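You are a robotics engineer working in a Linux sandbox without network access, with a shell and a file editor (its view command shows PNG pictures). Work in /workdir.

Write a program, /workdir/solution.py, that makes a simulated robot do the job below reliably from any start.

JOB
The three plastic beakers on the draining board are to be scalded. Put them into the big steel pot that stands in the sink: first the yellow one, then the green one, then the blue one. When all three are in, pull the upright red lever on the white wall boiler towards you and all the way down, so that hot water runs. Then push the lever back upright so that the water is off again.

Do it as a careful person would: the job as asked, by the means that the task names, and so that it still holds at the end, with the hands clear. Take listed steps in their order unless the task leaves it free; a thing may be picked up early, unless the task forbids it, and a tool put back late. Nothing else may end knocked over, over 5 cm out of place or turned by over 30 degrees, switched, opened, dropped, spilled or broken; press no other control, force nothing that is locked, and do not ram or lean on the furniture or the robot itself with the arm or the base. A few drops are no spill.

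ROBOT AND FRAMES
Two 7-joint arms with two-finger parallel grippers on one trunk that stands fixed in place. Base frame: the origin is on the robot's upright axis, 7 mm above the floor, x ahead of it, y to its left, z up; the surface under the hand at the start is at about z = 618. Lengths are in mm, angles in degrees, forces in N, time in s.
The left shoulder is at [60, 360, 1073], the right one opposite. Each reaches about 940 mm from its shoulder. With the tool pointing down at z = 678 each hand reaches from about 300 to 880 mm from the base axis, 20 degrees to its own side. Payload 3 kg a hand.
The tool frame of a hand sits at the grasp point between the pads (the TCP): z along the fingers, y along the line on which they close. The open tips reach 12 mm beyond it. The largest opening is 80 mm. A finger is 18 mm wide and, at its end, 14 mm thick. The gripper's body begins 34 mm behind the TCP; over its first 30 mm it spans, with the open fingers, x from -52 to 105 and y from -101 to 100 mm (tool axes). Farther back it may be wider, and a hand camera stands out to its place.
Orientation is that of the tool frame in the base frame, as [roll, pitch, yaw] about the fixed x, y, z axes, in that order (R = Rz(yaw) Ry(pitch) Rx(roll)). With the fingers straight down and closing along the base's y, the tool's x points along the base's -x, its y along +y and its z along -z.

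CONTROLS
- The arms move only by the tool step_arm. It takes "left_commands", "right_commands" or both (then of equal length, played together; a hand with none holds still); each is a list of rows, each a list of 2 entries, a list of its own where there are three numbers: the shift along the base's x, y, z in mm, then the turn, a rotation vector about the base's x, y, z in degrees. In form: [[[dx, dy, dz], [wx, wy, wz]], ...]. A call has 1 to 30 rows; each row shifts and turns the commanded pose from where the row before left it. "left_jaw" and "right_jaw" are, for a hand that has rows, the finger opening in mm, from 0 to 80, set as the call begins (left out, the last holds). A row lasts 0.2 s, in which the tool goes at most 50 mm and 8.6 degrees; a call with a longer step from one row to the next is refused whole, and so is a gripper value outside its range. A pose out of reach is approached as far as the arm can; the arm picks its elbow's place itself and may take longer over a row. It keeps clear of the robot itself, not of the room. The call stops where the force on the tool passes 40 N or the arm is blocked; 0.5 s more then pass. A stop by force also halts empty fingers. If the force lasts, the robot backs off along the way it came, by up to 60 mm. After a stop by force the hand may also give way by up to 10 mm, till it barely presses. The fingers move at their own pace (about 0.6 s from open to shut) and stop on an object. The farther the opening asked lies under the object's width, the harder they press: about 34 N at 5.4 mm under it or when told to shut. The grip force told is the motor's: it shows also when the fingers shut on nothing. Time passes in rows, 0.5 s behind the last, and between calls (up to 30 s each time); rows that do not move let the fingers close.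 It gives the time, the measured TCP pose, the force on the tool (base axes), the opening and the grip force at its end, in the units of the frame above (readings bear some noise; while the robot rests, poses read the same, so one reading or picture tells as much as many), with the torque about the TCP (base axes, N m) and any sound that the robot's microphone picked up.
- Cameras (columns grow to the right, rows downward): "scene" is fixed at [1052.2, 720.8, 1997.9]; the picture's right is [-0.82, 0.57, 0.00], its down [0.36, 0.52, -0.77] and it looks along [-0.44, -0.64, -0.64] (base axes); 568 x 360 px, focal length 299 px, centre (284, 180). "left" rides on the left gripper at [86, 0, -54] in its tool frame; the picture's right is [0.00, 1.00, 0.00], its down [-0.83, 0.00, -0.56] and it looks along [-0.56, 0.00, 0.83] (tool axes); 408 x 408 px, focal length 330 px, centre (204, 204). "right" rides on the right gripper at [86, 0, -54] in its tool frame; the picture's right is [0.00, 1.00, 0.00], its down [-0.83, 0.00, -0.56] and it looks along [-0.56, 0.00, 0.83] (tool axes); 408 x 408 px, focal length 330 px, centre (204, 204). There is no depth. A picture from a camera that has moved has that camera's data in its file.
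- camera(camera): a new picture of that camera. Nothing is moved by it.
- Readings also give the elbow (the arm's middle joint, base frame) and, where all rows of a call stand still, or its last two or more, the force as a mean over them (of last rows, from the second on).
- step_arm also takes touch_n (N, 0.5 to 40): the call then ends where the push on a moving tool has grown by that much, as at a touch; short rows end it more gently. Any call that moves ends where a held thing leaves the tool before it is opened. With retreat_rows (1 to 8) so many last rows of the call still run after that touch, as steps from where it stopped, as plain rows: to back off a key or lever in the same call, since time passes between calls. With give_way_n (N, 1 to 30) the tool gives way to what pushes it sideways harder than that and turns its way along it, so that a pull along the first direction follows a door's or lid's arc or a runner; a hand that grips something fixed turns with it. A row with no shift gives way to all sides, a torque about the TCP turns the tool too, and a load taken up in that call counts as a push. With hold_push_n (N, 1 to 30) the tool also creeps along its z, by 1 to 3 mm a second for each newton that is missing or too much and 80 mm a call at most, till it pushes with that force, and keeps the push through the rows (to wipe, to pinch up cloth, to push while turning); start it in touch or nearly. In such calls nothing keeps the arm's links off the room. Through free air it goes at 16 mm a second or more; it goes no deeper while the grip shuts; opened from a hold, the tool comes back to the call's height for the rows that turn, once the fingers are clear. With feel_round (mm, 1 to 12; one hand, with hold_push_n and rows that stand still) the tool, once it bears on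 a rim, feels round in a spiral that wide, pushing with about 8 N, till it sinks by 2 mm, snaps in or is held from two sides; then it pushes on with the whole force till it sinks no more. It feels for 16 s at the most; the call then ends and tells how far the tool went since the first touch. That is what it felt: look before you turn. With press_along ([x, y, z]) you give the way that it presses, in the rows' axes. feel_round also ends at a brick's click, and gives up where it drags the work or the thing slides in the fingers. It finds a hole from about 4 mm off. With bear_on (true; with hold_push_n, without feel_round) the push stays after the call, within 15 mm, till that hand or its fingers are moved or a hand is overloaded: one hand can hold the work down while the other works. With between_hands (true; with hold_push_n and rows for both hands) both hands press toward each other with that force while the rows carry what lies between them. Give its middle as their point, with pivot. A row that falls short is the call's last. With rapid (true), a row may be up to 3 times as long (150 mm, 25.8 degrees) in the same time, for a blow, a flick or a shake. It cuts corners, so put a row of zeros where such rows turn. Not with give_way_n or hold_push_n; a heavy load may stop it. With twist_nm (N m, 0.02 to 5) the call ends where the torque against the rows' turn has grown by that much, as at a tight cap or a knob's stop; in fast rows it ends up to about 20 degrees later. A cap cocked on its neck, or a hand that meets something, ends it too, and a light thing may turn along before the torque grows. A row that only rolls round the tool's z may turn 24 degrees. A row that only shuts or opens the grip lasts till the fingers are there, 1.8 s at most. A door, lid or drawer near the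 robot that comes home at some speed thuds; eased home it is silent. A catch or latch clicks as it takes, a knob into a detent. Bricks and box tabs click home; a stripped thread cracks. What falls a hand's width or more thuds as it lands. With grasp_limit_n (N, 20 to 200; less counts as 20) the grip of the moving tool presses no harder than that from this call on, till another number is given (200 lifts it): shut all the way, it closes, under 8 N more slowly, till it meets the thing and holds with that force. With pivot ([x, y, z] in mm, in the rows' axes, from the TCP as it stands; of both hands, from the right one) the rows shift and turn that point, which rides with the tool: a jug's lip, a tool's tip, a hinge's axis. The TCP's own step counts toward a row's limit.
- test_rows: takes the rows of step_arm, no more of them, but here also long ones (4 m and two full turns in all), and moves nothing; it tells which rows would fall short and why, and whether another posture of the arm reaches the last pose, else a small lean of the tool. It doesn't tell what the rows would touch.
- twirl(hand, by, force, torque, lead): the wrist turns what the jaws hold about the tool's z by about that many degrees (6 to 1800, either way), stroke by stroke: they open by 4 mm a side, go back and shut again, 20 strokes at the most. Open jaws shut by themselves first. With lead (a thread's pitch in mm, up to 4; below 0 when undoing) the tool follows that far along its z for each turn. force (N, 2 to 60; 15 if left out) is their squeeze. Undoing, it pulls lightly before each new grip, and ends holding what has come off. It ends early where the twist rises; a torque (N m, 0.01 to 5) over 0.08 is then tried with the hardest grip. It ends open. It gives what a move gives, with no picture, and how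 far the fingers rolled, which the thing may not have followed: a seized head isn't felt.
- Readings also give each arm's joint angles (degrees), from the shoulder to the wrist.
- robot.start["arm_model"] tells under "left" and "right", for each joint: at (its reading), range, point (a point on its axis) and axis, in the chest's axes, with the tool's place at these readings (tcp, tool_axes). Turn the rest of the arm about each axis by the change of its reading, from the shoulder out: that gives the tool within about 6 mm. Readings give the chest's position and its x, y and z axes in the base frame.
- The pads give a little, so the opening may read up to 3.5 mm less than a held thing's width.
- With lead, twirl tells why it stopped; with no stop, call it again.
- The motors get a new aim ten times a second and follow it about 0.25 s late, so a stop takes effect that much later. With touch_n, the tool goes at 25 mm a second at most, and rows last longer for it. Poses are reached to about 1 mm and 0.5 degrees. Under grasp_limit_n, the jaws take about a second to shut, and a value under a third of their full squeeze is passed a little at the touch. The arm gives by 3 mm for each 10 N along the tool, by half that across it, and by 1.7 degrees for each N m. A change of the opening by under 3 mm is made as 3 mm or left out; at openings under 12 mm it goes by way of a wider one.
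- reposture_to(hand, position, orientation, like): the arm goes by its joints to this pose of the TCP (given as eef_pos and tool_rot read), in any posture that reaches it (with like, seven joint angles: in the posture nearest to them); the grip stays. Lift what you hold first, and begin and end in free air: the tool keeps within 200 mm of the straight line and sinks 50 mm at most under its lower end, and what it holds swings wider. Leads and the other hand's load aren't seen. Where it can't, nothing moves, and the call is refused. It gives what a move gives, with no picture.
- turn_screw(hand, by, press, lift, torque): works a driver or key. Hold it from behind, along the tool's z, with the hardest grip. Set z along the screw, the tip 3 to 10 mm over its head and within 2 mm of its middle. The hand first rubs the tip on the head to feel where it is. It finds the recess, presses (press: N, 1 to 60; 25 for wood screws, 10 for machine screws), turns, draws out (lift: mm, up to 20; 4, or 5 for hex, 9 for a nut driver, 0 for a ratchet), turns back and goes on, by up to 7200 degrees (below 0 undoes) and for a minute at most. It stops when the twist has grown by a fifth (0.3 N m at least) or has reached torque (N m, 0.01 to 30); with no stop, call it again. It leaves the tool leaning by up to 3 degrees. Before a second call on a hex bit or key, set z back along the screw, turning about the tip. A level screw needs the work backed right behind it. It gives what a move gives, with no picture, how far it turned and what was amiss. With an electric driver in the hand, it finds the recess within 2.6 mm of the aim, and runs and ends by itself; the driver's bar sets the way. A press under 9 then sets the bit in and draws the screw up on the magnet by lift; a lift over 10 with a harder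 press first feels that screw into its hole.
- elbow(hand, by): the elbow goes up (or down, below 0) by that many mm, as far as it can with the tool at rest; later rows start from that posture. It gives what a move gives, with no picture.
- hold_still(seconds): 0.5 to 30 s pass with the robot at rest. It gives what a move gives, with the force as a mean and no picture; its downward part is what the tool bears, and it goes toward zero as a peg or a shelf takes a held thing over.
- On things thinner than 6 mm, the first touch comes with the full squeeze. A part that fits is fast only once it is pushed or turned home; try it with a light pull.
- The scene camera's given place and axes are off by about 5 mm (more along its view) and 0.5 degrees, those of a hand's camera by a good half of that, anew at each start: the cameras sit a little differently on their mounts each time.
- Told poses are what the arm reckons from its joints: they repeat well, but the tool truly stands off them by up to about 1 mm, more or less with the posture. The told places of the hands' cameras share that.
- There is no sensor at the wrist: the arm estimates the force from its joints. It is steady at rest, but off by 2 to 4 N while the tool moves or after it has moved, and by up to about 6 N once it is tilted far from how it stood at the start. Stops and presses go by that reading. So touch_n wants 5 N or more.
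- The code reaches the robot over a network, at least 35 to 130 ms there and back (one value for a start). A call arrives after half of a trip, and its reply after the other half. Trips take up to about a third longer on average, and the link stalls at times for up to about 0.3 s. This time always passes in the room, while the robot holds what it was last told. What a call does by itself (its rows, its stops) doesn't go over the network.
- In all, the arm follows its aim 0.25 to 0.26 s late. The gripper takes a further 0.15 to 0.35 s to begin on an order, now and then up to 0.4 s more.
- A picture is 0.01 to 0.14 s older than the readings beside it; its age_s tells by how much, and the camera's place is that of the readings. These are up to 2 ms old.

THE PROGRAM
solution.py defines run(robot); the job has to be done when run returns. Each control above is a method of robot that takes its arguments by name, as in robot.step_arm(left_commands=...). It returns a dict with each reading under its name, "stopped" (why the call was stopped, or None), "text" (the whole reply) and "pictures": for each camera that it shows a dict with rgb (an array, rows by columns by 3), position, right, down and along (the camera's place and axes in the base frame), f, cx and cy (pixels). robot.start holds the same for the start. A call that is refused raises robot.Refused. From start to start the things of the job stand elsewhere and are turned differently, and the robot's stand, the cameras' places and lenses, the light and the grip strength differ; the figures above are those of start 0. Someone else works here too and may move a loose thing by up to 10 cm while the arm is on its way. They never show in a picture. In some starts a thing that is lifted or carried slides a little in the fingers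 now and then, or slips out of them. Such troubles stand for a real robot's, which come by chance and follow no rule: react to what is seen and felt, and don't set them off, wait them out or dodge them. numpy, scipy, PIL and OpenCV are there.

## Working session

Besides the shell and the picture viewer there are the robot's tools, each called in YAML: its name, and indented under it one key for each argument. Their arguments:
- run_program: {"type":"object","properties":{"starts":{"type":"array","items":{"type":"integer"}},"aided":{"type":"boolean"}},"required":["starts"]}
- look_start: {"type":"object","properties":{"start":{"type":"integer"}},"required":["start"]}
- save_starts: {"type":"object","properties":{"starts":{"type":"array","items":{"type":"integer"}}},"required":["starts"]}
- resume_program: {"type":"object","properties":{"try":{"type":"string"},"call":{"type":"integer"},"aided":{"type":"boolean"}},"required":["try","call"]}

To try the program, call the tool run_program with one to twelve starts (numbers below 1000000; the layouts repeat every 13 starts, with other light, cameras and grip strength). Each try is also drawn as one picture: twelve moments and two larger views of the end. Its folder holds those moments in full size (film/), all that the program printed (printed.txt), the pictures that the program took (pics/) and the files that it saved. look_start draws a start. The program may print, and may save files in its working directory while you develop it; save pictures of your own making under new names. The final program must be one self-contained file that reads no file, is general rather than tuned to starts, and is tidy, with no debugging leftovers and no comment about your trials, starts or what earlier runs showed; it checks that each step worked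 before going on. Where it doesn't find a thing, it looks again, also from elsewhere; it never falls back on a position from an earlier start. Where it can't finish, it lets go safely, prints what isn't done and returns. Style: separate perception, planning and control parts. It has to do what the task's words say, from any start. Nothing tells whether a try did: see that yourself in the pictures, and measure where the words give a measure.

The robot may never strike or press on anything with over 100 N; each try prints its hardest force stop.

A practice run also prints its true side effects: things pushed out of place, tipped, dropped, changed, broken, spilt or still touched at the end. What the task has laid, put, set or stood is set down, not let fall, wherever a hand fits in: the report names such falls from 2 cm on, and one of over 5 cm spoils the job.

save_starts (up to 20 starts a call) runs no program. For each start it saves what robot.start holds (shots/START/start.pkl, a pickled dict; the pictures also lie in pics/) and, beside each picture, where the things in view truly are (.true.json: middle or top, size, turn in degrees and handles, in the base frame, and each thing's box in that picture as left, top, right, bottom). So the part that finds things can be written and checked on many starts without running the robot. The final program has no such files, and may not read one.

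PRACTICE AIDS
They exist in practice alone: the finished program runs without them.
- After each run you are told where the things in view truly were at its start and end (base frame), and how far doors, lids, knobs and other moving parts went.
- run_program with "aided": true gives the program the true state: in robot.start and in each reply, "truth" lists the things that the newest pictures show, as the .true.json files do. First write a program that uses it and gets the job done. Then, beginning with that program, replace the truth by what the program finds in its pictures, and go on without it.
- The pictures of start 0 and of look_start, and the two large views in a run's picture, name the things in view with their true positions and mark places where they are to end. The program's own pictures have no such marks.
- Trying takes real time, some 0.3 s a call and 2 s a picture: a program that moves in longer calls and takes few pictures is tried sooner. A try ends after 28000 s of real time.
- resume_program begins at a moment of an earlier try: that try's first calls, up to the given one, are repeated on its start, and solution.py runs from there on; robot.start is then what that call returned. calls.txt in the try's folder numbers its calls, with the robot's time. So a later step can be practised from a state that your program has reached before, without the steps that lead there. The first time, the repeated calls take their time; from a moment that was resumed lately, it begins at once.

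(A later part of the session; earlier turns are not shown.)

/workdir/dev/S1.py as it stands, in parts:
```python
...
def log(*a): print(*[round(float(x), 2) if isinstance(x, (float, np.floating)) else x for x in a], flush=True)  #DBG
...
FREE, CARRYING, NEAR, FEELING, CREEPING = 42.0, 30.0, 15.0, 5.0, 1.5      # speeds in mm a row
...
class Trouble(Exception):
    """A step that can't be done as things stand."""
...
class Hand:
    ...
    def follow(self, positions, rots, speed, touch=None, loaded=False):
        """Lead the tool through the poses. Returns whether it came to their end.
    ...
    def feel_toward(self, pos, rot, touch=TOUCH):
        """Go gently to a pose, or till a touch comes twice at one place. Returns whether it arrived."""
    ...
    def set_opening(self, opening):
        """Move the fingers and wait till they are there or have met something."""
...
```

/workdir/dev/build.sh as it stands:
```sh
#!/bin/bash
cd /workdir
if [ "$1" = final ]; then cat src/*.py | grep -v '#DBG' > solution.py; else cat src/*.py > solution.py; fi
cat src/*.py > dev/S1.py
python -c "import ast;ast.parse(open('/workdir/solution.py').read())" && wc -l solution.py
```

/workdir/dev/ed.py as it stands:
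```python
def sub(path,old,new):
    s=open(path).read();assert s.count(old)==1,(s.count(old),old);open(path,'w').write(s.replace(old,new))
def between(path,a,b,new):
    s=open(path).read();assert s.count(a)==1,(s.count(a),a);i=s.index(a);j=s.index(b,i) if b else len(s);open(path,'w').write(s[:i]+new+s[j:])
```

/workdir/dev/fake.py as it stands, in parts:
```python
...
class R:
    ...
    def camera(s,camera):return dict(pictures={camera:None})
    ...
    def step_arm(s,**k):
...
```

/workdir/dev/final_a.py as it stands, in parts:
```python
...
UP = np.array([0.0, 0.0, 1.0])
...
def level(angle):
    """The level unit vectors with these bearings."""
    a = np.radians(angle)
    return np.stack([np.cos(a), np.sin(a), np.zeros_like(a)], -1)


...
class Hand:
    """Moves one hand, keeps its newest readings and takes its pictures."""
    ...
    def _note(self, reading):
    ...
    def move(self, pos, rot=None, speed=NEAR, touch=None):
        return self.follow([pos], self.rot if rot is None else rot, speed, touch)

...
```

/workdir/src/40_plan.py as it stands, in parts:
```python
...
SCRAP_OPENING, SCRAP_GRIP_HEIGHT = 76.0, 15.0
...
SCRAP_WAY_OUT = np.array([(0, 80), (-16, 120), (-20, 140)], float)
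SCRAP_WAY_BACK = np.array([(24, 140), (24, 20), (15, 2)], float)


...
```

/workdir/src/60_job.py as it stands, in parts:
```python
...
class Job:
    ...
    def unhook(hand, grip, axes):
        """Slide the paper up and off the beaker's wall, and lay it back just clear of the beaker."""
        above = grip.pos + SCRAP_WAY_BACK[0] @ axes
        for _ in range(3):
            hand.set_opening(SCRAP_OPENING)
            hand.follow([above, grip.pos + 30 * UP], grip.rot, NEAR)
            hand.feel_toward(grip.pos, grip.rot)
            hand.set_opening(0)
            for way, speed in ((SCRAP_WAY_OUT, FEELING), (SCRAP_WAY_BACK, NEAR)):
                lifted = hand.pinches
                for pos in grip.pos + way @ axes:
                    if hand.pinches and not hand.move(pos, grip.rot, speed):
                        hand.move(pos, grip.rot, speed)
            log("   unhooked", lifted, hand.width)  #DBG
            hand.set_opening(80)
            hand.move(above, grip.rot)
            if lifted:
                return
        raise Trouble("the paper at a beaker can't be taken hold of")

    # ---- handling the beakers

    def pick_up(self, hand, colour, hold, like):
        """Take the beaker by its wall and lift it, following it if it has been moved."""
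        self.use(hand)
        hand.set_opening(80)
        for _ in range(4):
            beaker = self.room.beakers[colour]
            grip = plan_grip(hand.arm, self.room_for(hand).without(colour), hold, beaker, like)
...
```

resume_program:
  try: "045_start936398"
  call: 115

```text
start 936398: the program ran to its end; ended at 251 s after 0 calls; force stops 2, the hardest at 53 N; side effects: juice beaker is still touched; picture: runs/049_start936398/film.png
truly, at the start (base frame, mm): beaker middle [563.0, 111.0, 935.0], turned 5.0 degrees; stock pot top [778.0, -75.0, 625.0], turned 5.0 degrees; beaker middle [533.0, 234.0, 936.0], turned 5.0 degrees; beaker middle [561.0, 673.0, 935.0], turned -112.0 degrees; boiler tap middle [752.0, 4.0, 1477.0], turned to 0.0 degrees (shut 0.0, open 60.0); torn paper towel middle [567.0, 453.0, 892.0], its own corners [[475.0, 288.0, 893.0], [684.0, 303.0, 887.0], [658.0, 615.0, 914.0], [450.0, 603.0, 888.0]], 100% lying open; paper scrap middle [623.0, 244.0, 898.0], its own corners [[693.0, 229.0, 900.0], [681.0, 273.0, 904.0], [557.0, 248.0, 896.0], [582.0, 223.0, 886.0]], 48% lying open; wiper paper roll middle [767.0, 585.0, 988.0], turned 5.0 degrees
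truly, at the end (base frame, mm): beaker middle [831.0, -88.0, 676.0], turned -26.0 degrees; stock pot top [778.0, -75.0, 625.0], turned 5.0 degrees; beaker middle [781.0, -16.0, 673.0], turned -17.0 degrees; beaker middle [548.0, 169.0, 936.0], turned -180.0 degrees; boiler tap middle [752.0, 4.0, 1477.0], turned to 0.0 degrees (shut 0.0, open 60.0); paper scrap middle [656.0, 229.0, 895.0], its own corners [[679.0, 190.0, 886.0], [717.0, 239.0, 902.0], [595.0, 251.0, 907.0], [613.0, 213.0, 889.0]], 36% lying open; torn paper towel middle [567.0, 453.0, 892.0], its own corners [[475.0, 288.0, 893.0], [684.0, 303.0, 887.0], [658.0, 615.0, 914.0], [450.0, 603.0, 888.0]], 100% lying open; fitting leaflet middle [851.0, 371.0, 886.0], its own corners [[790.0, 262.0, 885.0], [931.0, 276.0, 885.0], [911.0, 480.0, 886.0], [770.0, 466.0, 887.0]], 100% lying open; wiper paper roll middle [767.0, 585.0, 988.0], turned 5.0 degrees; stock pot middle [777.0, -72.0, 720.0], turned 5.0 degrees; small carton middle [1009.0, 255.0, 978.0], turned 6.0 degrees
truly, parts that move: boiler tap turns from 0 (shut) to 60 (open) degrees: 0 at the start, 0 to 0 on the way, 0 at the end; pot sink mixer spout turns from -80 (shut) to 80 (open) degrees: -18 at the start, -18 to -18 on the way, -18 at the end; pot sink cold tap turns from 0 (shut) to 120 (open) degrees: 0 at the start, 0 to 0 on the way, 0 at the end; carton flap turns from 0 (shut) to 170 (open) degrees: 4 at the start, 4 to 4 on the way, 4 at the end; carton flap turns from 0 (shut) to 170 (open) degrees: 12 at the start, 12 to 12 on the way, 12 at the end; carton flap turns from 0 (shut) to 170 (open) degrees: 4 at the start, 4 to 28 on the way, 4 at the end; carton flap turns from 0 (shut) to 170 (open) degrees: 16 at the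 start, 16 to 16 on the way, 16 at the end; carton flap turns from 0 (shut) to 170 (open) degrees: 6 at the start, 6 to 6 on the way, 6 at the end
['t: 251.3', 'left_eef_pos: [570.3, 193.3, 977.3]', 'left_tool_rot: [-174.1, -0.5, 139.6]', 'left_contact_force: [-1.5, 0.5, 0.5]', 'left_wrist_torque: [0.03, -0.14, 0.18]', 'left_gripper_width: 3.7', 'left_grip_force: 42.0', 'left_joint angles: [-4.7, 6.5, 21.8, 125.1, 3.6, 51.7, -25.7]', 'right_eef_pos: [379.4, -476.2, 1302.6]', 'right_tool_rot: [179.9, -0.1, 159.9]', 'right_contact_force: [2.9, -0.7, 1.4]', 'right_wrist_torque: [0.0, 0.34, -0.02]', 'right_gripper_width: 79.9', 'right_grip_force: 0.0', 'right_joint angles: [-20.0, -35.8, 0.0, 118.3, 0.1, 97.6, 0.1]', "left joints allow a turn about the tool's z of: [180.0, -140.0]", 'stops so far: 2, the hardest at 53 N', "stopped in row 9 (left hand): the force on the tool changed by as much as was asked; the commanded pose now lies on the row's line, as far along as the tool got"]
```

```bash
cd /workdir && cat > solution.py <<'E'
def run(robot):
    print([l for l in robot.start["text"].split("\n") if l.startswith(("stop","right_eef","right_contact","right_gripper","the "))])
E
```

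```text
(no output)
```

resume_program:
  try: "045_start936398"
  call: 58

```text
start 936398: the program ran to its end; ended at 131 s after 0 calls; force stops 0; side effects: wiper scrap is still touched; picture: runs/050_start936398/film.png
truly, at the start (base frame, mm): beaker middle [563.0, 111.0, 935.0], turned 5.0 degrees; stock pot top [778.0, -75.0, 625.0], turned 5.0 degrees; beaker middle [533.0, 234.0, 936.0], turned 5.0 degrees; beaker middle [561.0, 673.0, 935.0], turned -112.0 degrees; boiler tap middle [752.0, 4.0, 1477.0], turned to 0.0 degrees (shut 0.0, open 60.0); torn paper towel middle [567.0, 453.0, 892.0], its own corners [[475.0, 288.0, 893.0], [684.0, 303.0, 887.0], [658.0, 615.0, 914.0], [450.0, 603.0, 888.0]], 100% lying open; paper scrap middle [623.0, 244.0, 898.0], its own corners [[693.0, 229.0, 900.0], [681.0, 273.0, 904.0], [557.0, 248.0, 896.0], [582.0, 223.0, 886.0]], 48% lying open; wiper paper roll middle [767.0, 585.0, 988.0], turned 5.0 degrees
truly, at the end (base frame, mm): beaker middle [831.0, -88.0, 676.0], turned -26.0 degrees; stock pot top [778.0, -75.0, 625.0], turned 5.0 degrees; beaker middle [533.0, 234.0, 936.0], turned 5.0 degrees; beaker middle [561.0, 673.0, 935.0], turned -112.0 degrees; boiler tap middle [752.0, 4.0, 1477.0], turned to 0.0 degrees (shut 0.0, open 60.0); paper scrap middle [622.0, 237.0, 896.0], its own corners [[652.0, 211.0, 889.0], [685.0, 245.0, 899.0], [558.0, 245.0, 891.0], [575.0, 238.0, 886.0]], 29% lying open; torn paper towel middle [567.0, 453.0, 892.0], its own corners [[475.0, 288.0, 893.0], [684.0, 303.0, 887.0], [658.0, 615.0, 914.0], [450.0, 603.0, 888.0]], 100% lying open; fitting leaflet middle [851.0, 371.0, 886.0], its own corners [[790.0, 262.0, 885.0], [931.0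, 276.0, 885.0], [911.0, 480.0, 886.0], [770.0, 466.0, 887.0]], 100% lying open; wiper paper roll middle [767.0, 585.0, 988.0], turned 5.0 degrees; small carton middle [1009.0, 255.0, 978.0], turned 6.0 degrees; small carton middle [989.0, 397.0, 975.0], turned 2.0 degrees; stock pot middle [777.0, -72.0, 720.0], turned 5.0 degrees; carton flap middle [1006.0, 287.0, 1078.0], turned to 12.0 degrees (shut 0.0, open 170.0); carton flap middle [990.0, 365.0, 1075.0], turned to 16.0 degrees (shut 0.0, open 170.0); carton flap middle [1012.0, 224.0, 1074.0], turned to 4.0 degrees (shut 0.0, open 170.0); carton flap middle [988.0, 428.0, 1070.0], turned to 6.0 degrees (shut 0.0, open 170.0)
truly, parts that move: boiler tap turns from 0 (shut) to 60 (open) degrees: 0 at the start, 0 to 0 on the way, 0 at the end; pot sink mixer spout turns from -80 (shut) to 80 (open) degrees: -18 at the start, -18 to -18 on the way, -18 at the end; pot sink cold tap turns from 0 (shut) to 120 (open) degrees: 0 at the start, 0 to 0 on the way, 0 at the end; carton flap turns from 0 (shut) to 170 (open) degrees: 4 at the start, 4 to 4 on the way, 4 at the end; carton flap turns from 0 (shut) to 170 (open) degrees: 12 at the start, 12 to 12 on the way, 12 at the end; carton flap turns from 0 (shut) to 170 (open) degrees: 4 at the start, 4 to 4 on the way, 4 at the end; carton flap turns from 0 (shut) to 170 (open) degrees: 16 at the start, 16 to 16 on the way, 16 at the end; carton flap turns from 0 (shut) to 170 (open) degrees: 6 at the start, 6 to 6 on the way, 6 at the end
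['right_eef_pos: [379.7, -475.6, 1303.6]', 'right_contact_force: [3.3, 1.3, 0.8]', 'right_gripper_width: 79.6']
```

```bash
cd /workdir && cat > solution.py <<'E'
def run(robot):
    print([l for l in robot.start["text"].split("\n") if l.startswith(("stop","left_eef","left_contact","left_wrist","left_gripper","the "))])
    robot.camera(camera="left")
E
```

```text
(no output)
```

resume_program:
  try: "045_start936398"
  call: 64

```text
start 936398: the program ran to its end; ended at 144 s after 1 calls; force stops 1, the hardest at 53 N; side effects: wiper scrap was pushed out of place; juice beaker is still touched; wiper scrap is still touched; picture: runs/051_start936398/film.png
truly, at the start (base frame, mm): beaker middle [563.0, 111.0, 935.0], turned 5.0 degrees; stock pot top [778.0, -75.0, 625.0], turned 5.0 degrees; beaker middle [533.0, 234.0, 936.0], turned 5.0 degrees; beaker middle [561.0, 673.0, 935.0], turned -112.0 degrees; boiler tap middle [752.0, 4.0, 1477.0], turned to 0.0 degrees (shut 0.0, open 60.0); torn paper towel middle [567.0, 453.0, 892.0], its own corners [[475.0, 288.0, 893.0], [684.0, 303.0, 887.0], [658.0, 615.0, 914.0], [450.0, 603.0, 888.0]], 100% lying open; paper scrap middle [623.0, 244.0, 898.0], its own corners [[693.0, 229.0, 900.0], [681.0, 273.0, 904.0], [557.0, 248.0, 896.0], [582.0, 223.0, 886.0]], 48% lying open; wiper paper roll middle [767.0, 585.0, 988.0], turned 5.0 degrees
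truly, at the end (base frame, mm): beaker middle [831.0, -88.0, 676.0], turned -26.0 degrees; stock pot top [778.0, -75.0, 625.0], turned 5.0 degrees; beaker middle [590.0, 238.0, 936.0], turned -2.0 degrees; beaker middle [561.0, 673.0, 935.0], turned -112.0 degrees; boiler tap middle [752.0, 4.0, 1477.0], turned to 0.0 degrees (shut 0.0, open 60.0); paper scrap middle [656.0, 242.0, 931.0], its own corners [[677.0, 212.0, 922.0], [713.0, 246.0, 919.0], [648.0, 288.0, 922.0], [623.0, 246.0, 958.0]], 19% lying open; torn paper towel middle [567.0, 453.0, 892.0], its own corners [[475.0, 288.0, 893.0], [684.0, 303.0, 887.0], [658.0, 615.0, 914.0], [450.0, 603.0, 888.0]], 100% lying open; fitting leaflet middle [851.0, 371.0, 886.0], its own corners [[790.0, 262.0, 885.0], [931.0, 276.0, 885.0], [911.0, 480.0, 886.0], [770.0, 466.0, 887.0]], 100% lying open; small carton middle [1009.0, 255.0, 978.0], turned 6.0 degrees; wiper paper roll middle [767.0, 585.0, 988.0], turned 5.0 degrees; stock pot middle [777.0, -72.0, 720.0], turned 5.0 degrees
truly, parts that move: boiler tap turns from 0 (shut) to 60 (open) degrees: 0 at the start, 0 to 0 on the way, 0 at the end; pot sink mixer spout turns from -80 (shut) to 80 (open) degrees: -18 at the start, -18 to -18 on the way, -18 at the end
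['left_eef_pos: [657.0, 240.5, 936.2]', 'left_contact_force: [-1.3, -1.6, 6.0]', 'left_wrist_torque: [0.2, 0.0, 0.11]', 'left_gripper_width: 2.0', 'stops so far: 1, the hardest at 53 N', 'stopped in row 3 (left hand): the force on the tool passed its limit at 53 N (the readings are from after the stop); the commanded pose is now the measured one']
```

```bash
cd /workdir && ls runs/051_start936398/pics; python - <<'E'
import glob
from PIL import Image
f=sorted(glob.glob('/workdir/runs/051_start936398/pics/*left.png'))[-1]
Image.open(f).convert('RGB').resize((700,700)).save('/tmp/m.png')
E
```

```text
088_left.json
088_left.png
```

View /tmp/m.png

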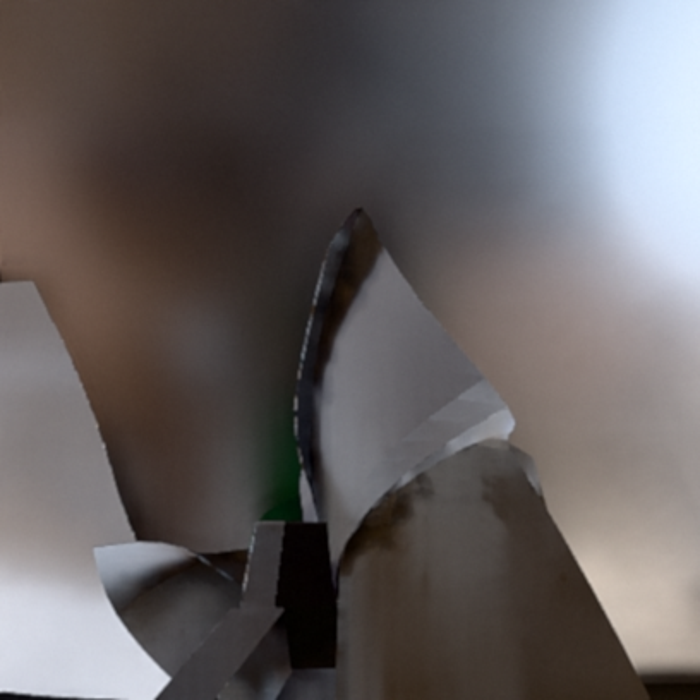

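```bash
cd /workdir && ls runs/045_start936398/pics | grep png | tr '\n' ' '; cat > solution.py <<'E'
import numpy as np
def run(robot):
    a=np.array([np.cos(.08),np.sin(.08),0]);U=np.array([0,0,1.])
    def show(r):
        r=robot.camera(camera="left")
        print(r["left_eef_pos"] if "left_eef_pos" in r else None,[(x["name"],x.get("centre")) for x in r.get("truth",[]) if x["name"] in("beaker","paper scrap")])
    print(robot.start["left_eef_pos"],robot.start["left_tool_rot"],robot.start["left_gripper_width"])
    show(robot.start)
    for d,n in (((0,40),8),((0,40),8),((-16,40),9),((-4,20),5),((44,0),3),((0,-60),4),((0,-50),4)):
        r=robot.step_arm(left_commands=[[((d[0]*a+d[1]*U)/n).tolist(),[0,0,0]]]*n)
        print(r["left_eef_pos"],r["left_contact_force"],r["left_gripper_width"],r["stopped"])
        show(r)
E
```

```text
000_left.png 000_right.png 000_scene.png 009_right.png 011_right.png 018_left.png 022_left.png 029_right.png 040_right.png 054_right.png 061_left.png 065_left.png 070_left.png 089_left.png 096_right.png 105_right.png 117_right.png 122_left.png 124_left.png 129_left.png 139_left.png 153_right.png 162_right.png 174_right.png 176_right.png 178_right.png 181_right.png 219_right.png 222_right.png 
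```

resume_program:
  try: "045_start936398"
  call: 58
  aided: true

```text
start 936398: the program ran to its end; ended at 143 s after 15 calls; force stops 0; side effects: wiper scrap was pushed out of place; wiper scrap is still touched; picture: runs/052_start936398/film.png
truly, at the start (base frame, mm): beaker middle [563.0, 111.0, 935.0], turned 5.0 degrees; stock pot top [778.0, -75.0, 625.0], turned 5.0 degrees; beaker middle [533.0, 234.0, 936.0], turned 5.0 degrees; beaker middle [561.0, 673.0, 935.0], turned -112.0 degrees; boiler tap middle [752.0, 4.0, 1477.0], turned to 0.0 degrees (shut 0.0, open 60.0); torn paper towel middle [567.0, 453.0, 892.0], its own corners [[475.0, 288.0, 893.0], [684.0, 303.0, 887.0], [658.0, 615.0, 914.0], [450.0, 603.0, 888.0]], 100% lying open; paper scrap middle [623.0, 244.0, 898.0], its own corners [[693.0, 229.0, 900.0], [681.0, 273.0, 904.0], [557.0, 248.0, 896.0], [582.0, 223.0, 886.0]], 48% lying open; wiper paper roll middle [767.0, 585.0, 988.0], turned 5.0 degrees
truly, at the end (base frame, mm): beaker middle [831.0, -88.0, 676.0], turned -26.0 degrees; stock pot top [778.0, -75.0, 625.0], turned 5.0 degrees; beaker middle [533.0, 234.0, 935.0], turned 5.0 degrees; beaker middle [561.0, 673.0, 935.0], turned -112.0 degrees; boiler tap middle [752.0, 4.0, 1477.0], turned to 0.0 degrees (shut 0.0, open 60.0); paper scrap middle [646.0, 240.0, 922.0], its own corners [[673.0, 213.0, 917.0], [710.0, 250.0, 917.0], [593.0, 276.0, 912.0], [606.0, 217.0, 899.0]], 24% lying open; torn paper towel middle [567.0, 453.0, 892.0], its own corners [[475.0, 288.0, 893.0], [684.0, 303.0, 887.0], [658.0, 615.0, 914.0], [450.0, 603.0, 888.0]], 100% lying open; fitting leaflet middle [851.0, 371.0, 886.0], its own corners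 [[790.0, 262.0, 885.0], [931.0, 276.0, 885.0], [911.0, 480.0, 886.0], [770.0, 466.0, 887.0]], 100% lying open; small carton middle [1009.0, 255.0, 978.0], turned 6.0 degrees; wiper paper roll middle [767.0, 585.0, 988.0], turned 5.0 degrees; stock pot middle [777.0, -72.0, 720.0], turned 5.0 degrees
truly, parts that move: boiler tap turns from 0 (shut) to 60 (open) degrees: 0 at the start, 0 to 0 on the way, 0 at the end; pot sink mixer spout turns from -80 (shut) to 80 (open) degrees: -18 at the start, -18 to -18 on the way, -18 at the end
[631.0, 239.7, 902.9] [179.9, 5.2, 3.7] 2.0
None [('beaker', [831.0, -88.0, 676.0]), ('beaker', [533.0, 234.0, 936.0]), ('beaker', [561.0, 673.0, 935.0]), ('paper scrap', [622.0, 237.0, 896.0])]
[631.7, 239.4, 942.8] [-2.3, -1.0, -0.4] 2.0 None
None [('beaker', [831.0, -88.0, 676.0]), ('beaker', [533.0, 234.0, 935.0]), ('beaker', [561.0, 673.0, 935.0]), ('paper scrap', [622.0, 239.0, 933.0])]
[630.6, 239.4, 982.5] [-2.1, 1.9, -1.0] 2.0 None
None [('beaker', [831.0, -88.0, 676.0]), ('beaker', [533.0, 234.0, 935.0]), ('beaker', [561.0, 673.0, 935.0]), ('paper scrap', [622.0, 239.0, 973.0])]
[614.9, 238.8, 1022.5] [-1.9, 0.8, 0.3] 2.0 None
None [('beaker', [831.0, -88.0, 676.0]), ('beaker', [533.0, 234.0, 935.0]), ('beaker', [561.0, 673.0, 935.0]), ('paper scrap', [606.0, 237.0, 1012.0])]
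[610.9, 238.1, 1042.5] [-2.0, 1.1, 0.2] 2.0 None
None [('beaker', [831.0, -88.0, 676.0]), ('beaker', [533.0, 234.0, 935.0]), ('beaker', [561.0, 673.0, 935.0]), ('paper scrap', [602.0, 236.0, 1032.0])]
[654.6, 241.6, 1042.4] [-1.4, 1.0, -0.7] 2.0 None
None [('beaker', [831.0, -88.0, 676.0]), ('beaker', [533.0, 234.0, 935.0]), ('beaker', [561.0, 673.0, 935.0]), ('paper scrap', [646.0, 240.0, 1032.0])]
[654.4, 241.7, 981.7] [-2.7, 0.6, -1.1] 2.0 None
None [('beaker', [831.0, -88.0, 676.0]), ('beaker', [533.0, 234.0, 935.0]), ('beaker', [561.0, 673.0, 935.0]), ('paper scrap', [646.0, 240.0, 971.0])]
[654.4, 241.6, 931.9] [-2.1, -0.9, -0.4] 2.0 None
None [('beaker', [831.0, -88.0, 676.0]), ('beaker', [533.0, 234.0, 935.0]), ('beaker', [561.0, 673.0, 935.0]), ('paper scrap', [646.0, 240.0, 922.0])]
```

```bash
cd /workdir && cat > dev/pm.py <<'E'
import glob,sys
from PIL import Image
fs=[f for a in sys.argv[3:] for f in sorted(glob.glob(a))];c=int(sys.argv[1]);s=int(sys.argv[2])
W=Image.new('RGB',(s*c,s*((len(fs)+c-1)//c)))
for i,f in enumerate(fs):W.paste(Image.open(f).convert('RGB').point(lambda v:255*(v/255)**0.7).resize((s,s)),(s*(i%c),s*(i//c)))
W.save('/tmp/m.png')
E
python dev/pm.py 4 330 'runs/045_start936398/pics/06*left.png' 'runs/052_start936398/pics/*left.png' 'runs/045_start936398/pics/08*.png'
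```

```text
(no output)
```

View /tmp/m.png

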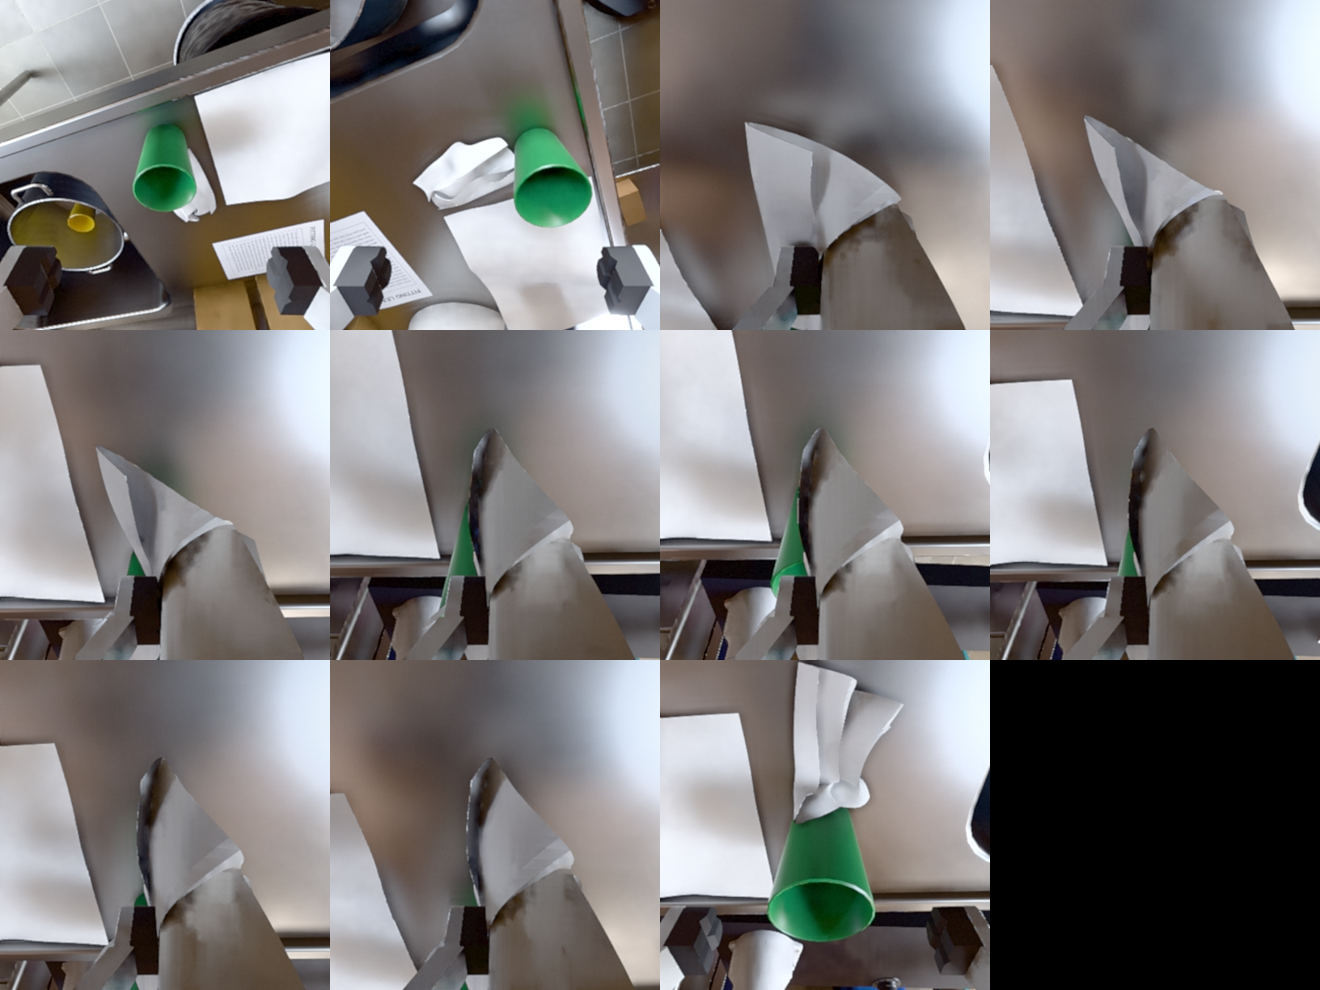

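```bash
cd /workdir && cat dev/final_a.py > solution.py && cat >> solution.py <<'E'

def run(robot):
    h=Hand.__new__(Hand);h.robot=robot;h.name="left";h._note(robot.start)
    a=level(4.4)
    def show():
        r=robot.camera(camera="left")
        print(h.pos,h.force,[(x["name"],x.get("centre"),x.get("corners")) for x in r.get("truth",[]) if x["name"]=="paper scrap" or (x["name"]=="beaker" and abs(x["centre"][1]-230)<100)])
    show()
    h.move(h.pos+44*a);show()
    h.move(h.pos-40*UP);show()
    h.move(h.pos-40*UP);show()
    h.move(h.pos-20*UP);show()
E
```

```text
(no output)
```

resume_program:
  try: "045_start936398"
  call: 61
  aided: true

```text
start 936398: the program ran to its end; ended at 144 s after 9 calls; force stops 0; side effects: wiper scrap was pushed out of place; wiper scrap is still touched; picture: runs/053_start936398/film.png
truly, at the start (base frame, mm): beaker middle [563.0, 111.0, 935.0], turned 5.0 degrees; stock pot top [778.0, -75.0, 625.0], turned 5.0 degrees; beaker middle [533.0, 234.0, 936.0], turned 5.0 degrees; beaker middle [561.0, 673.0, 935.0], turned -112.0 degrees; boiler tap middle [752.0, 4.0, 1477.0], turned to 0.0 degrees (shut 0.0, open 60.0); torn paper towel middle [567.0, 453.0, 892.0], its own corners [[475.0, 288.0, 893.0], [684.0, 303.0, 887.0], [658.0, 615.0, 914.0], [450.0, 603.0, 888.0]], 100% lying open; paper scrap middle [623.0, 244.0, 898.0], its own corners [[693.0, 229.0, 900.0], [681.0, 273.0, 904.0], [557.0, 248.0, 896.0], [582.0, 223.0, 886.0]], 48% lying open; wiper paper roll middle [767.0, 585.0, 988.0], turned 5.0 degrees
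truly, at the end (base frame, mm): beaker middle [831.0, -88.0, 676.0], turned -26.0 degrees; stock pot top [778.0, -75.0, 625.0], turned 5.0 degrees; beaker middle [592.0, 238.0, 935.0], turned -2.0 degrees; beaker middle [561.0, 673.0, 935.0], turned -112.0 degrees; boiler tap middle [752.0, 4.0, 1477.0], turned to 0.0 degrees (shut 0.0, open 60.0); paper scrap middle [654.0, 243.0, 937.0], its own corners [[675.0, 212.0, 928.0], [711.0, 249.0, 927.0], [637.0, 290.0, 931.0], [623.0, 250.0, 958.0]], 20% lying open; torn paper towel middle [567.0, 453.0, 892.0], its own corners [[475.0, 288.0, 893.0], [684.0, 303.0, 887.0], [658.0, 615.0, 914.0], [450.0, 603.0, 888.0]], 100% lying open; fitting leaflet middle [851.0, 371.0, 886.0], its own corners [[790.0, 262.0, 885.0], [931.0, 276.0, 885.0], [911.0, 480.0, 886.0], [770.0, 466.0, 887.0]], 100% lying open; small carton middle [1009.0, 255.0, 978.0], turned 6.0 degrees; wiper paper roll middle [767.0, 585.0, 988.0], turned 5.0 degrees; stock pot middle [777.0, -72.0, 720.0], turned 5.0 degrees
truly, parts that move: boiler tap turns from 0 (shut) to 60 (open) degrees: 0 at the start, 0 to 0 on the way, 0 at the end; pot sink mixer spout turns from -80 (shut) to 80 (open) degrees: -18 at the start, -18 to -18 on the way, -18 at the end
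[ 610.8  237.4 1043.2] [-2.3  0.6  0.9] [('beaker', [596.0, 238.0, 938.0], None), ('paper scrap', [606.0, 236.0, 1032.0], [[559.0, 273.0, 1011.0], [554.0, 215.0, 1030.0], [641.0, 209.0, 1069.0], [666.0, 246.0, 1028.0]])]
[ 654.9  241.6 1042.6] [-1.5  0.7 -0.3] [('beaker', [592.0, 238.0, 935.0], None), ('paper scrap', [650.0, 240.0, 1031.0], [[603.0, 278.0, 1011.0], [597.0, 220.0, 1030.0], [684.0, 213.0, 1069.0], [710.0, 251.0, 1027.0]])]
[ 654.6  241.8 1003. ] [-2.3  0.6 -0.4] [('beaker', [592.0, 238.0, 935.0], None), ('paper scrap', [650.0, 241.0, 992.0], [[603.0, 281.0, 980.0], [596.0, 221.0, 991.0], [702.0, 227.0, 1003.0], [710.0, 250.0, 987.0]])]
[655.3 240.9 963.3] [-1.9 -1.2 -0.7] [('beaker', [592.0, 238.0, 935.0], None), ('paper scrap', [654.0, 242.0, 958.0], [[627.0, 287.0, 948.0], [625.0, 240.0, 965.0], [685.0, 213.0, 989.0], [711.0, 248.0, 947.0]])]
[655.2 241.1 942.9] [-1.3 -2.1  0.2] [('beaker', [592.0, 238.0, 935.0], None), ('paper scrap', [654.0, 243.0, 937.0], [[616.0, 286.0, 928.0], [614.0, 268.0, 939.0], [685.0, 213.0, 969.0], [711.0, 249.0, 927.0]])]
```

```bash
cd /workdir && grep -h unhooked runs/0[34]*/printed.txt | awk '{print $2}' | sort | uniq -c; grep -h -A1 unhooked runs/0[34]*/printed.txt | grep again | sed 's/.*shift//' | tr -d '[]' | awk '{d=sqrt($1*$1+$2*$2); printf "%d ",d}'; echo; grep -l 'unhooked False' runs/0[34]*/printed.txt
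```

```text
     69 True
5 10 2 2 3 0 1 1 2 11 2 4 0 4 2 1 1 12 1 3 2 2 2 3 2 2 1 0 1 1 4 10 1 6 2 2 0 4 3 5 2 6 2 1 5 2 2 2 0 1 1 1 9 1 3 2 2 3 3 2 2 2 1 3 3 1 0 3 0 
```

```bash
cd /workdir && python - <<'E'
import sys;sys.path.insert(0,'dev')
from ed import *
sub('src/40_plan.py','''SCRAP_WAY_BACK = np.array([(24, 140), (24, 20), (15, 2)], float)
''','''SCRAP_WAY_BACK = np.array([(24, 140), (24, 70)], float)
SCRAP_WAY_DOWN = np.array([(24, 20), (15, 2)], float)
''')
between('src/60_job.py','''        above = grip.pos + SCRAP_WAY_BACK[0] @ axes
        for _ in range(3):''','''    # ---- handling the beakers''','''        above = grip.pos + SCRAP_WAY_BACK[0] @ axes
        hand.set_opening(SCRAP_OPENING)
        hand.follow([above, grip.pos + 30 * UP], grip.rot, NEAR)
        hand.feel_toward(grip.pos, grip.rot)
        hand.set_opening(0)
        for way, speed in ((SCRAP_WAY_OUT, FEELING), (SCRAP_WAY_BACK, NEAR)):
            lifted = hand.pinches
            for pos in grip.pos + way @ axes:
                if hand.pinches and not hand.move(pos, grip.rot, speed):
                    hand.move(pos, grip.rot, speed)
        for pos in grip.pos + SCRAP_WAY_DOWN @ axes:
            if not (hand.pinches and hand.feel_toward(pos, grip.rot)):
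                break
        log("   unhooked", lifted, hand.width, hand.pos - grip.pos)  #DBG
        hand.set_opening(80)
        hand.move(above, grip.rot)
        if not lifted:
            raise Trouble("the paper at a beaker can't be taken hold of")

''')
E
dev/build.sh; python dev/fake.py 0 | cut -c1-200; cat >> solution.py <<'E'

def run(robot):
    h=Hand.__new__(Hand);h.robot=robot;h.name="left";h._note(robot.start)
    axes=np.array([level(4.4),UP]);g=h.pos-SCRAP_WAY_OUT[-1]@axes;rot=h.rot
    for p in g+SCRAP_WAY_BACK@axes:h.move(p,rot)
    for p in g+SCRAP_WAY_DOWN@axes:
        if not h.feel_toward(p,rot):break
    print(h.pos-g)
    h.set_opening(80);h.move(g+SCRAP_WAY_BACK[0]@axes,rot)
E
```

```text
1899 solution.py
0 353s cpu 18 ['0.5', '0.3', '0.1'] [] 20 (31, '', 51, [1, 72, -1, 58, -6, 47, 0])
```

resume_program:
  try: "045_start936398"
  call: 61

```text
start 936398: the program ran to its end; ended at 150 s after 6 calls; force stops 0; side effects: none; picture: runs/054_start936398/film.png
truly, at the start (base frame, mm): beaker middle [563.0, 111.0, 935.0], turned 5.0 degrees; stock pot top [778.0, -75.0, 625.0], turned 5.0 degrees; beaker middle [533.0, 234.0, 936.0], turned 5.0 degrees; beaker middle [561.0, 673.0, 935.0], turned -112.0 degrees; boiler tap middle [752.0, 4.0, 1477.0], turned to 0.0 degrees (shut 0.0, open 60.0); torn paper towel middle [567.0, 453.0, 892.0], its own corners [[475.0, 288.0, 893.0], [684.0, 303.0, 887.0], [658.0, 615.0, 914.0], [450.0, 603.0, 888.0]], 100% lying open; paper scrap middle [623.0, 244.0, 898.0], its own corners [[693.0, 229.0, 900.0], [681.0, 273.0, 904.0], [557.0, 248.0, 896.0], [582.0, 223.0, 886.0]], 48% lying open; wiper paper roll middle [767.0, 585.0, 988.0], turned 5.0 degrees
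truly, at the end (base frame, mm): beaker middle [831.0, -88.0, 676.0], turned -26.0 degrees; stock pot top [778.0, -75.0, 625.0], turned 5.0 degrees; beaker middle [591.0, 238.0, 935.0], turned -3.0 degrees; boiler tap middle [752.0, 4.0, 1477.0], turned to 0.0 degrees (shut 0.0, open 60.0); paper scrap middle [661.0, 230.0, 898.0], its own corners [[684.0, 187.0, 886.0], [719.0, 246.0, 902.0], [635.0, 265.0, 927.0], [619.0, 211.0, 893.0]], 32% lying open; torn paper towel middle [567.0, 453.0, 892.0], its own corners [[475.0, 288.0, 893.0], [684.0, 303.0, 887.0], [658.0, 615.0, 914.0], [450.0, 603.0, 888.0]], 100% lying open; fitting leaflet middle [851.0, 371.0, 886.0], its own corners [[790.0, 262.0, 885.0], [931.0, 276.0, 885.0], [911.0, 480.0, 886.0], [770.0, 466.0, 887.0]], 100% lying open; wiper paper roll middle [767.0, 585.0, 988.0], turned 5.0 degrees; small carton middle [1009.0, 255.0, 978.0], turned 6.0 degrees; pot sink mixer spout middle [945.0, -7.0, 1260.0], turned to -18.0 degrees (shut -80.0, open 80.0)
truly, parts that move: boiler tap turns from 0 (shut) to 60 (open) degrees: 0 at the start, 0 to 0 on the way, 0 at the end; pot sink mixer spout turns from -80 (shut) to 80 (open) degrees: -18 at the start, -18 to -18 on the way, -18 at the end
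   stop: stopped in row 10 (left hand): the force on the tool changed by as muc [655.  240.3 937.5] [-1.4 -2.1  1.3] 2.0
   stop: stopped in row 3 (left hand): the force on the tool changed by as much [655.3 240.4 937.4] [-1.6 -2.2  1. ] 2.0
[24.6  1.5 34.2]
```

```bash
cd /workdir && dev/build.sh final && cp solution.py dev/final_b.py && grep -c DBG solution.py; awk 'length>120' solution.py; diff dev/final_a.py solution.py | wc -l
```

```text
1856 solution.py
0
38
```

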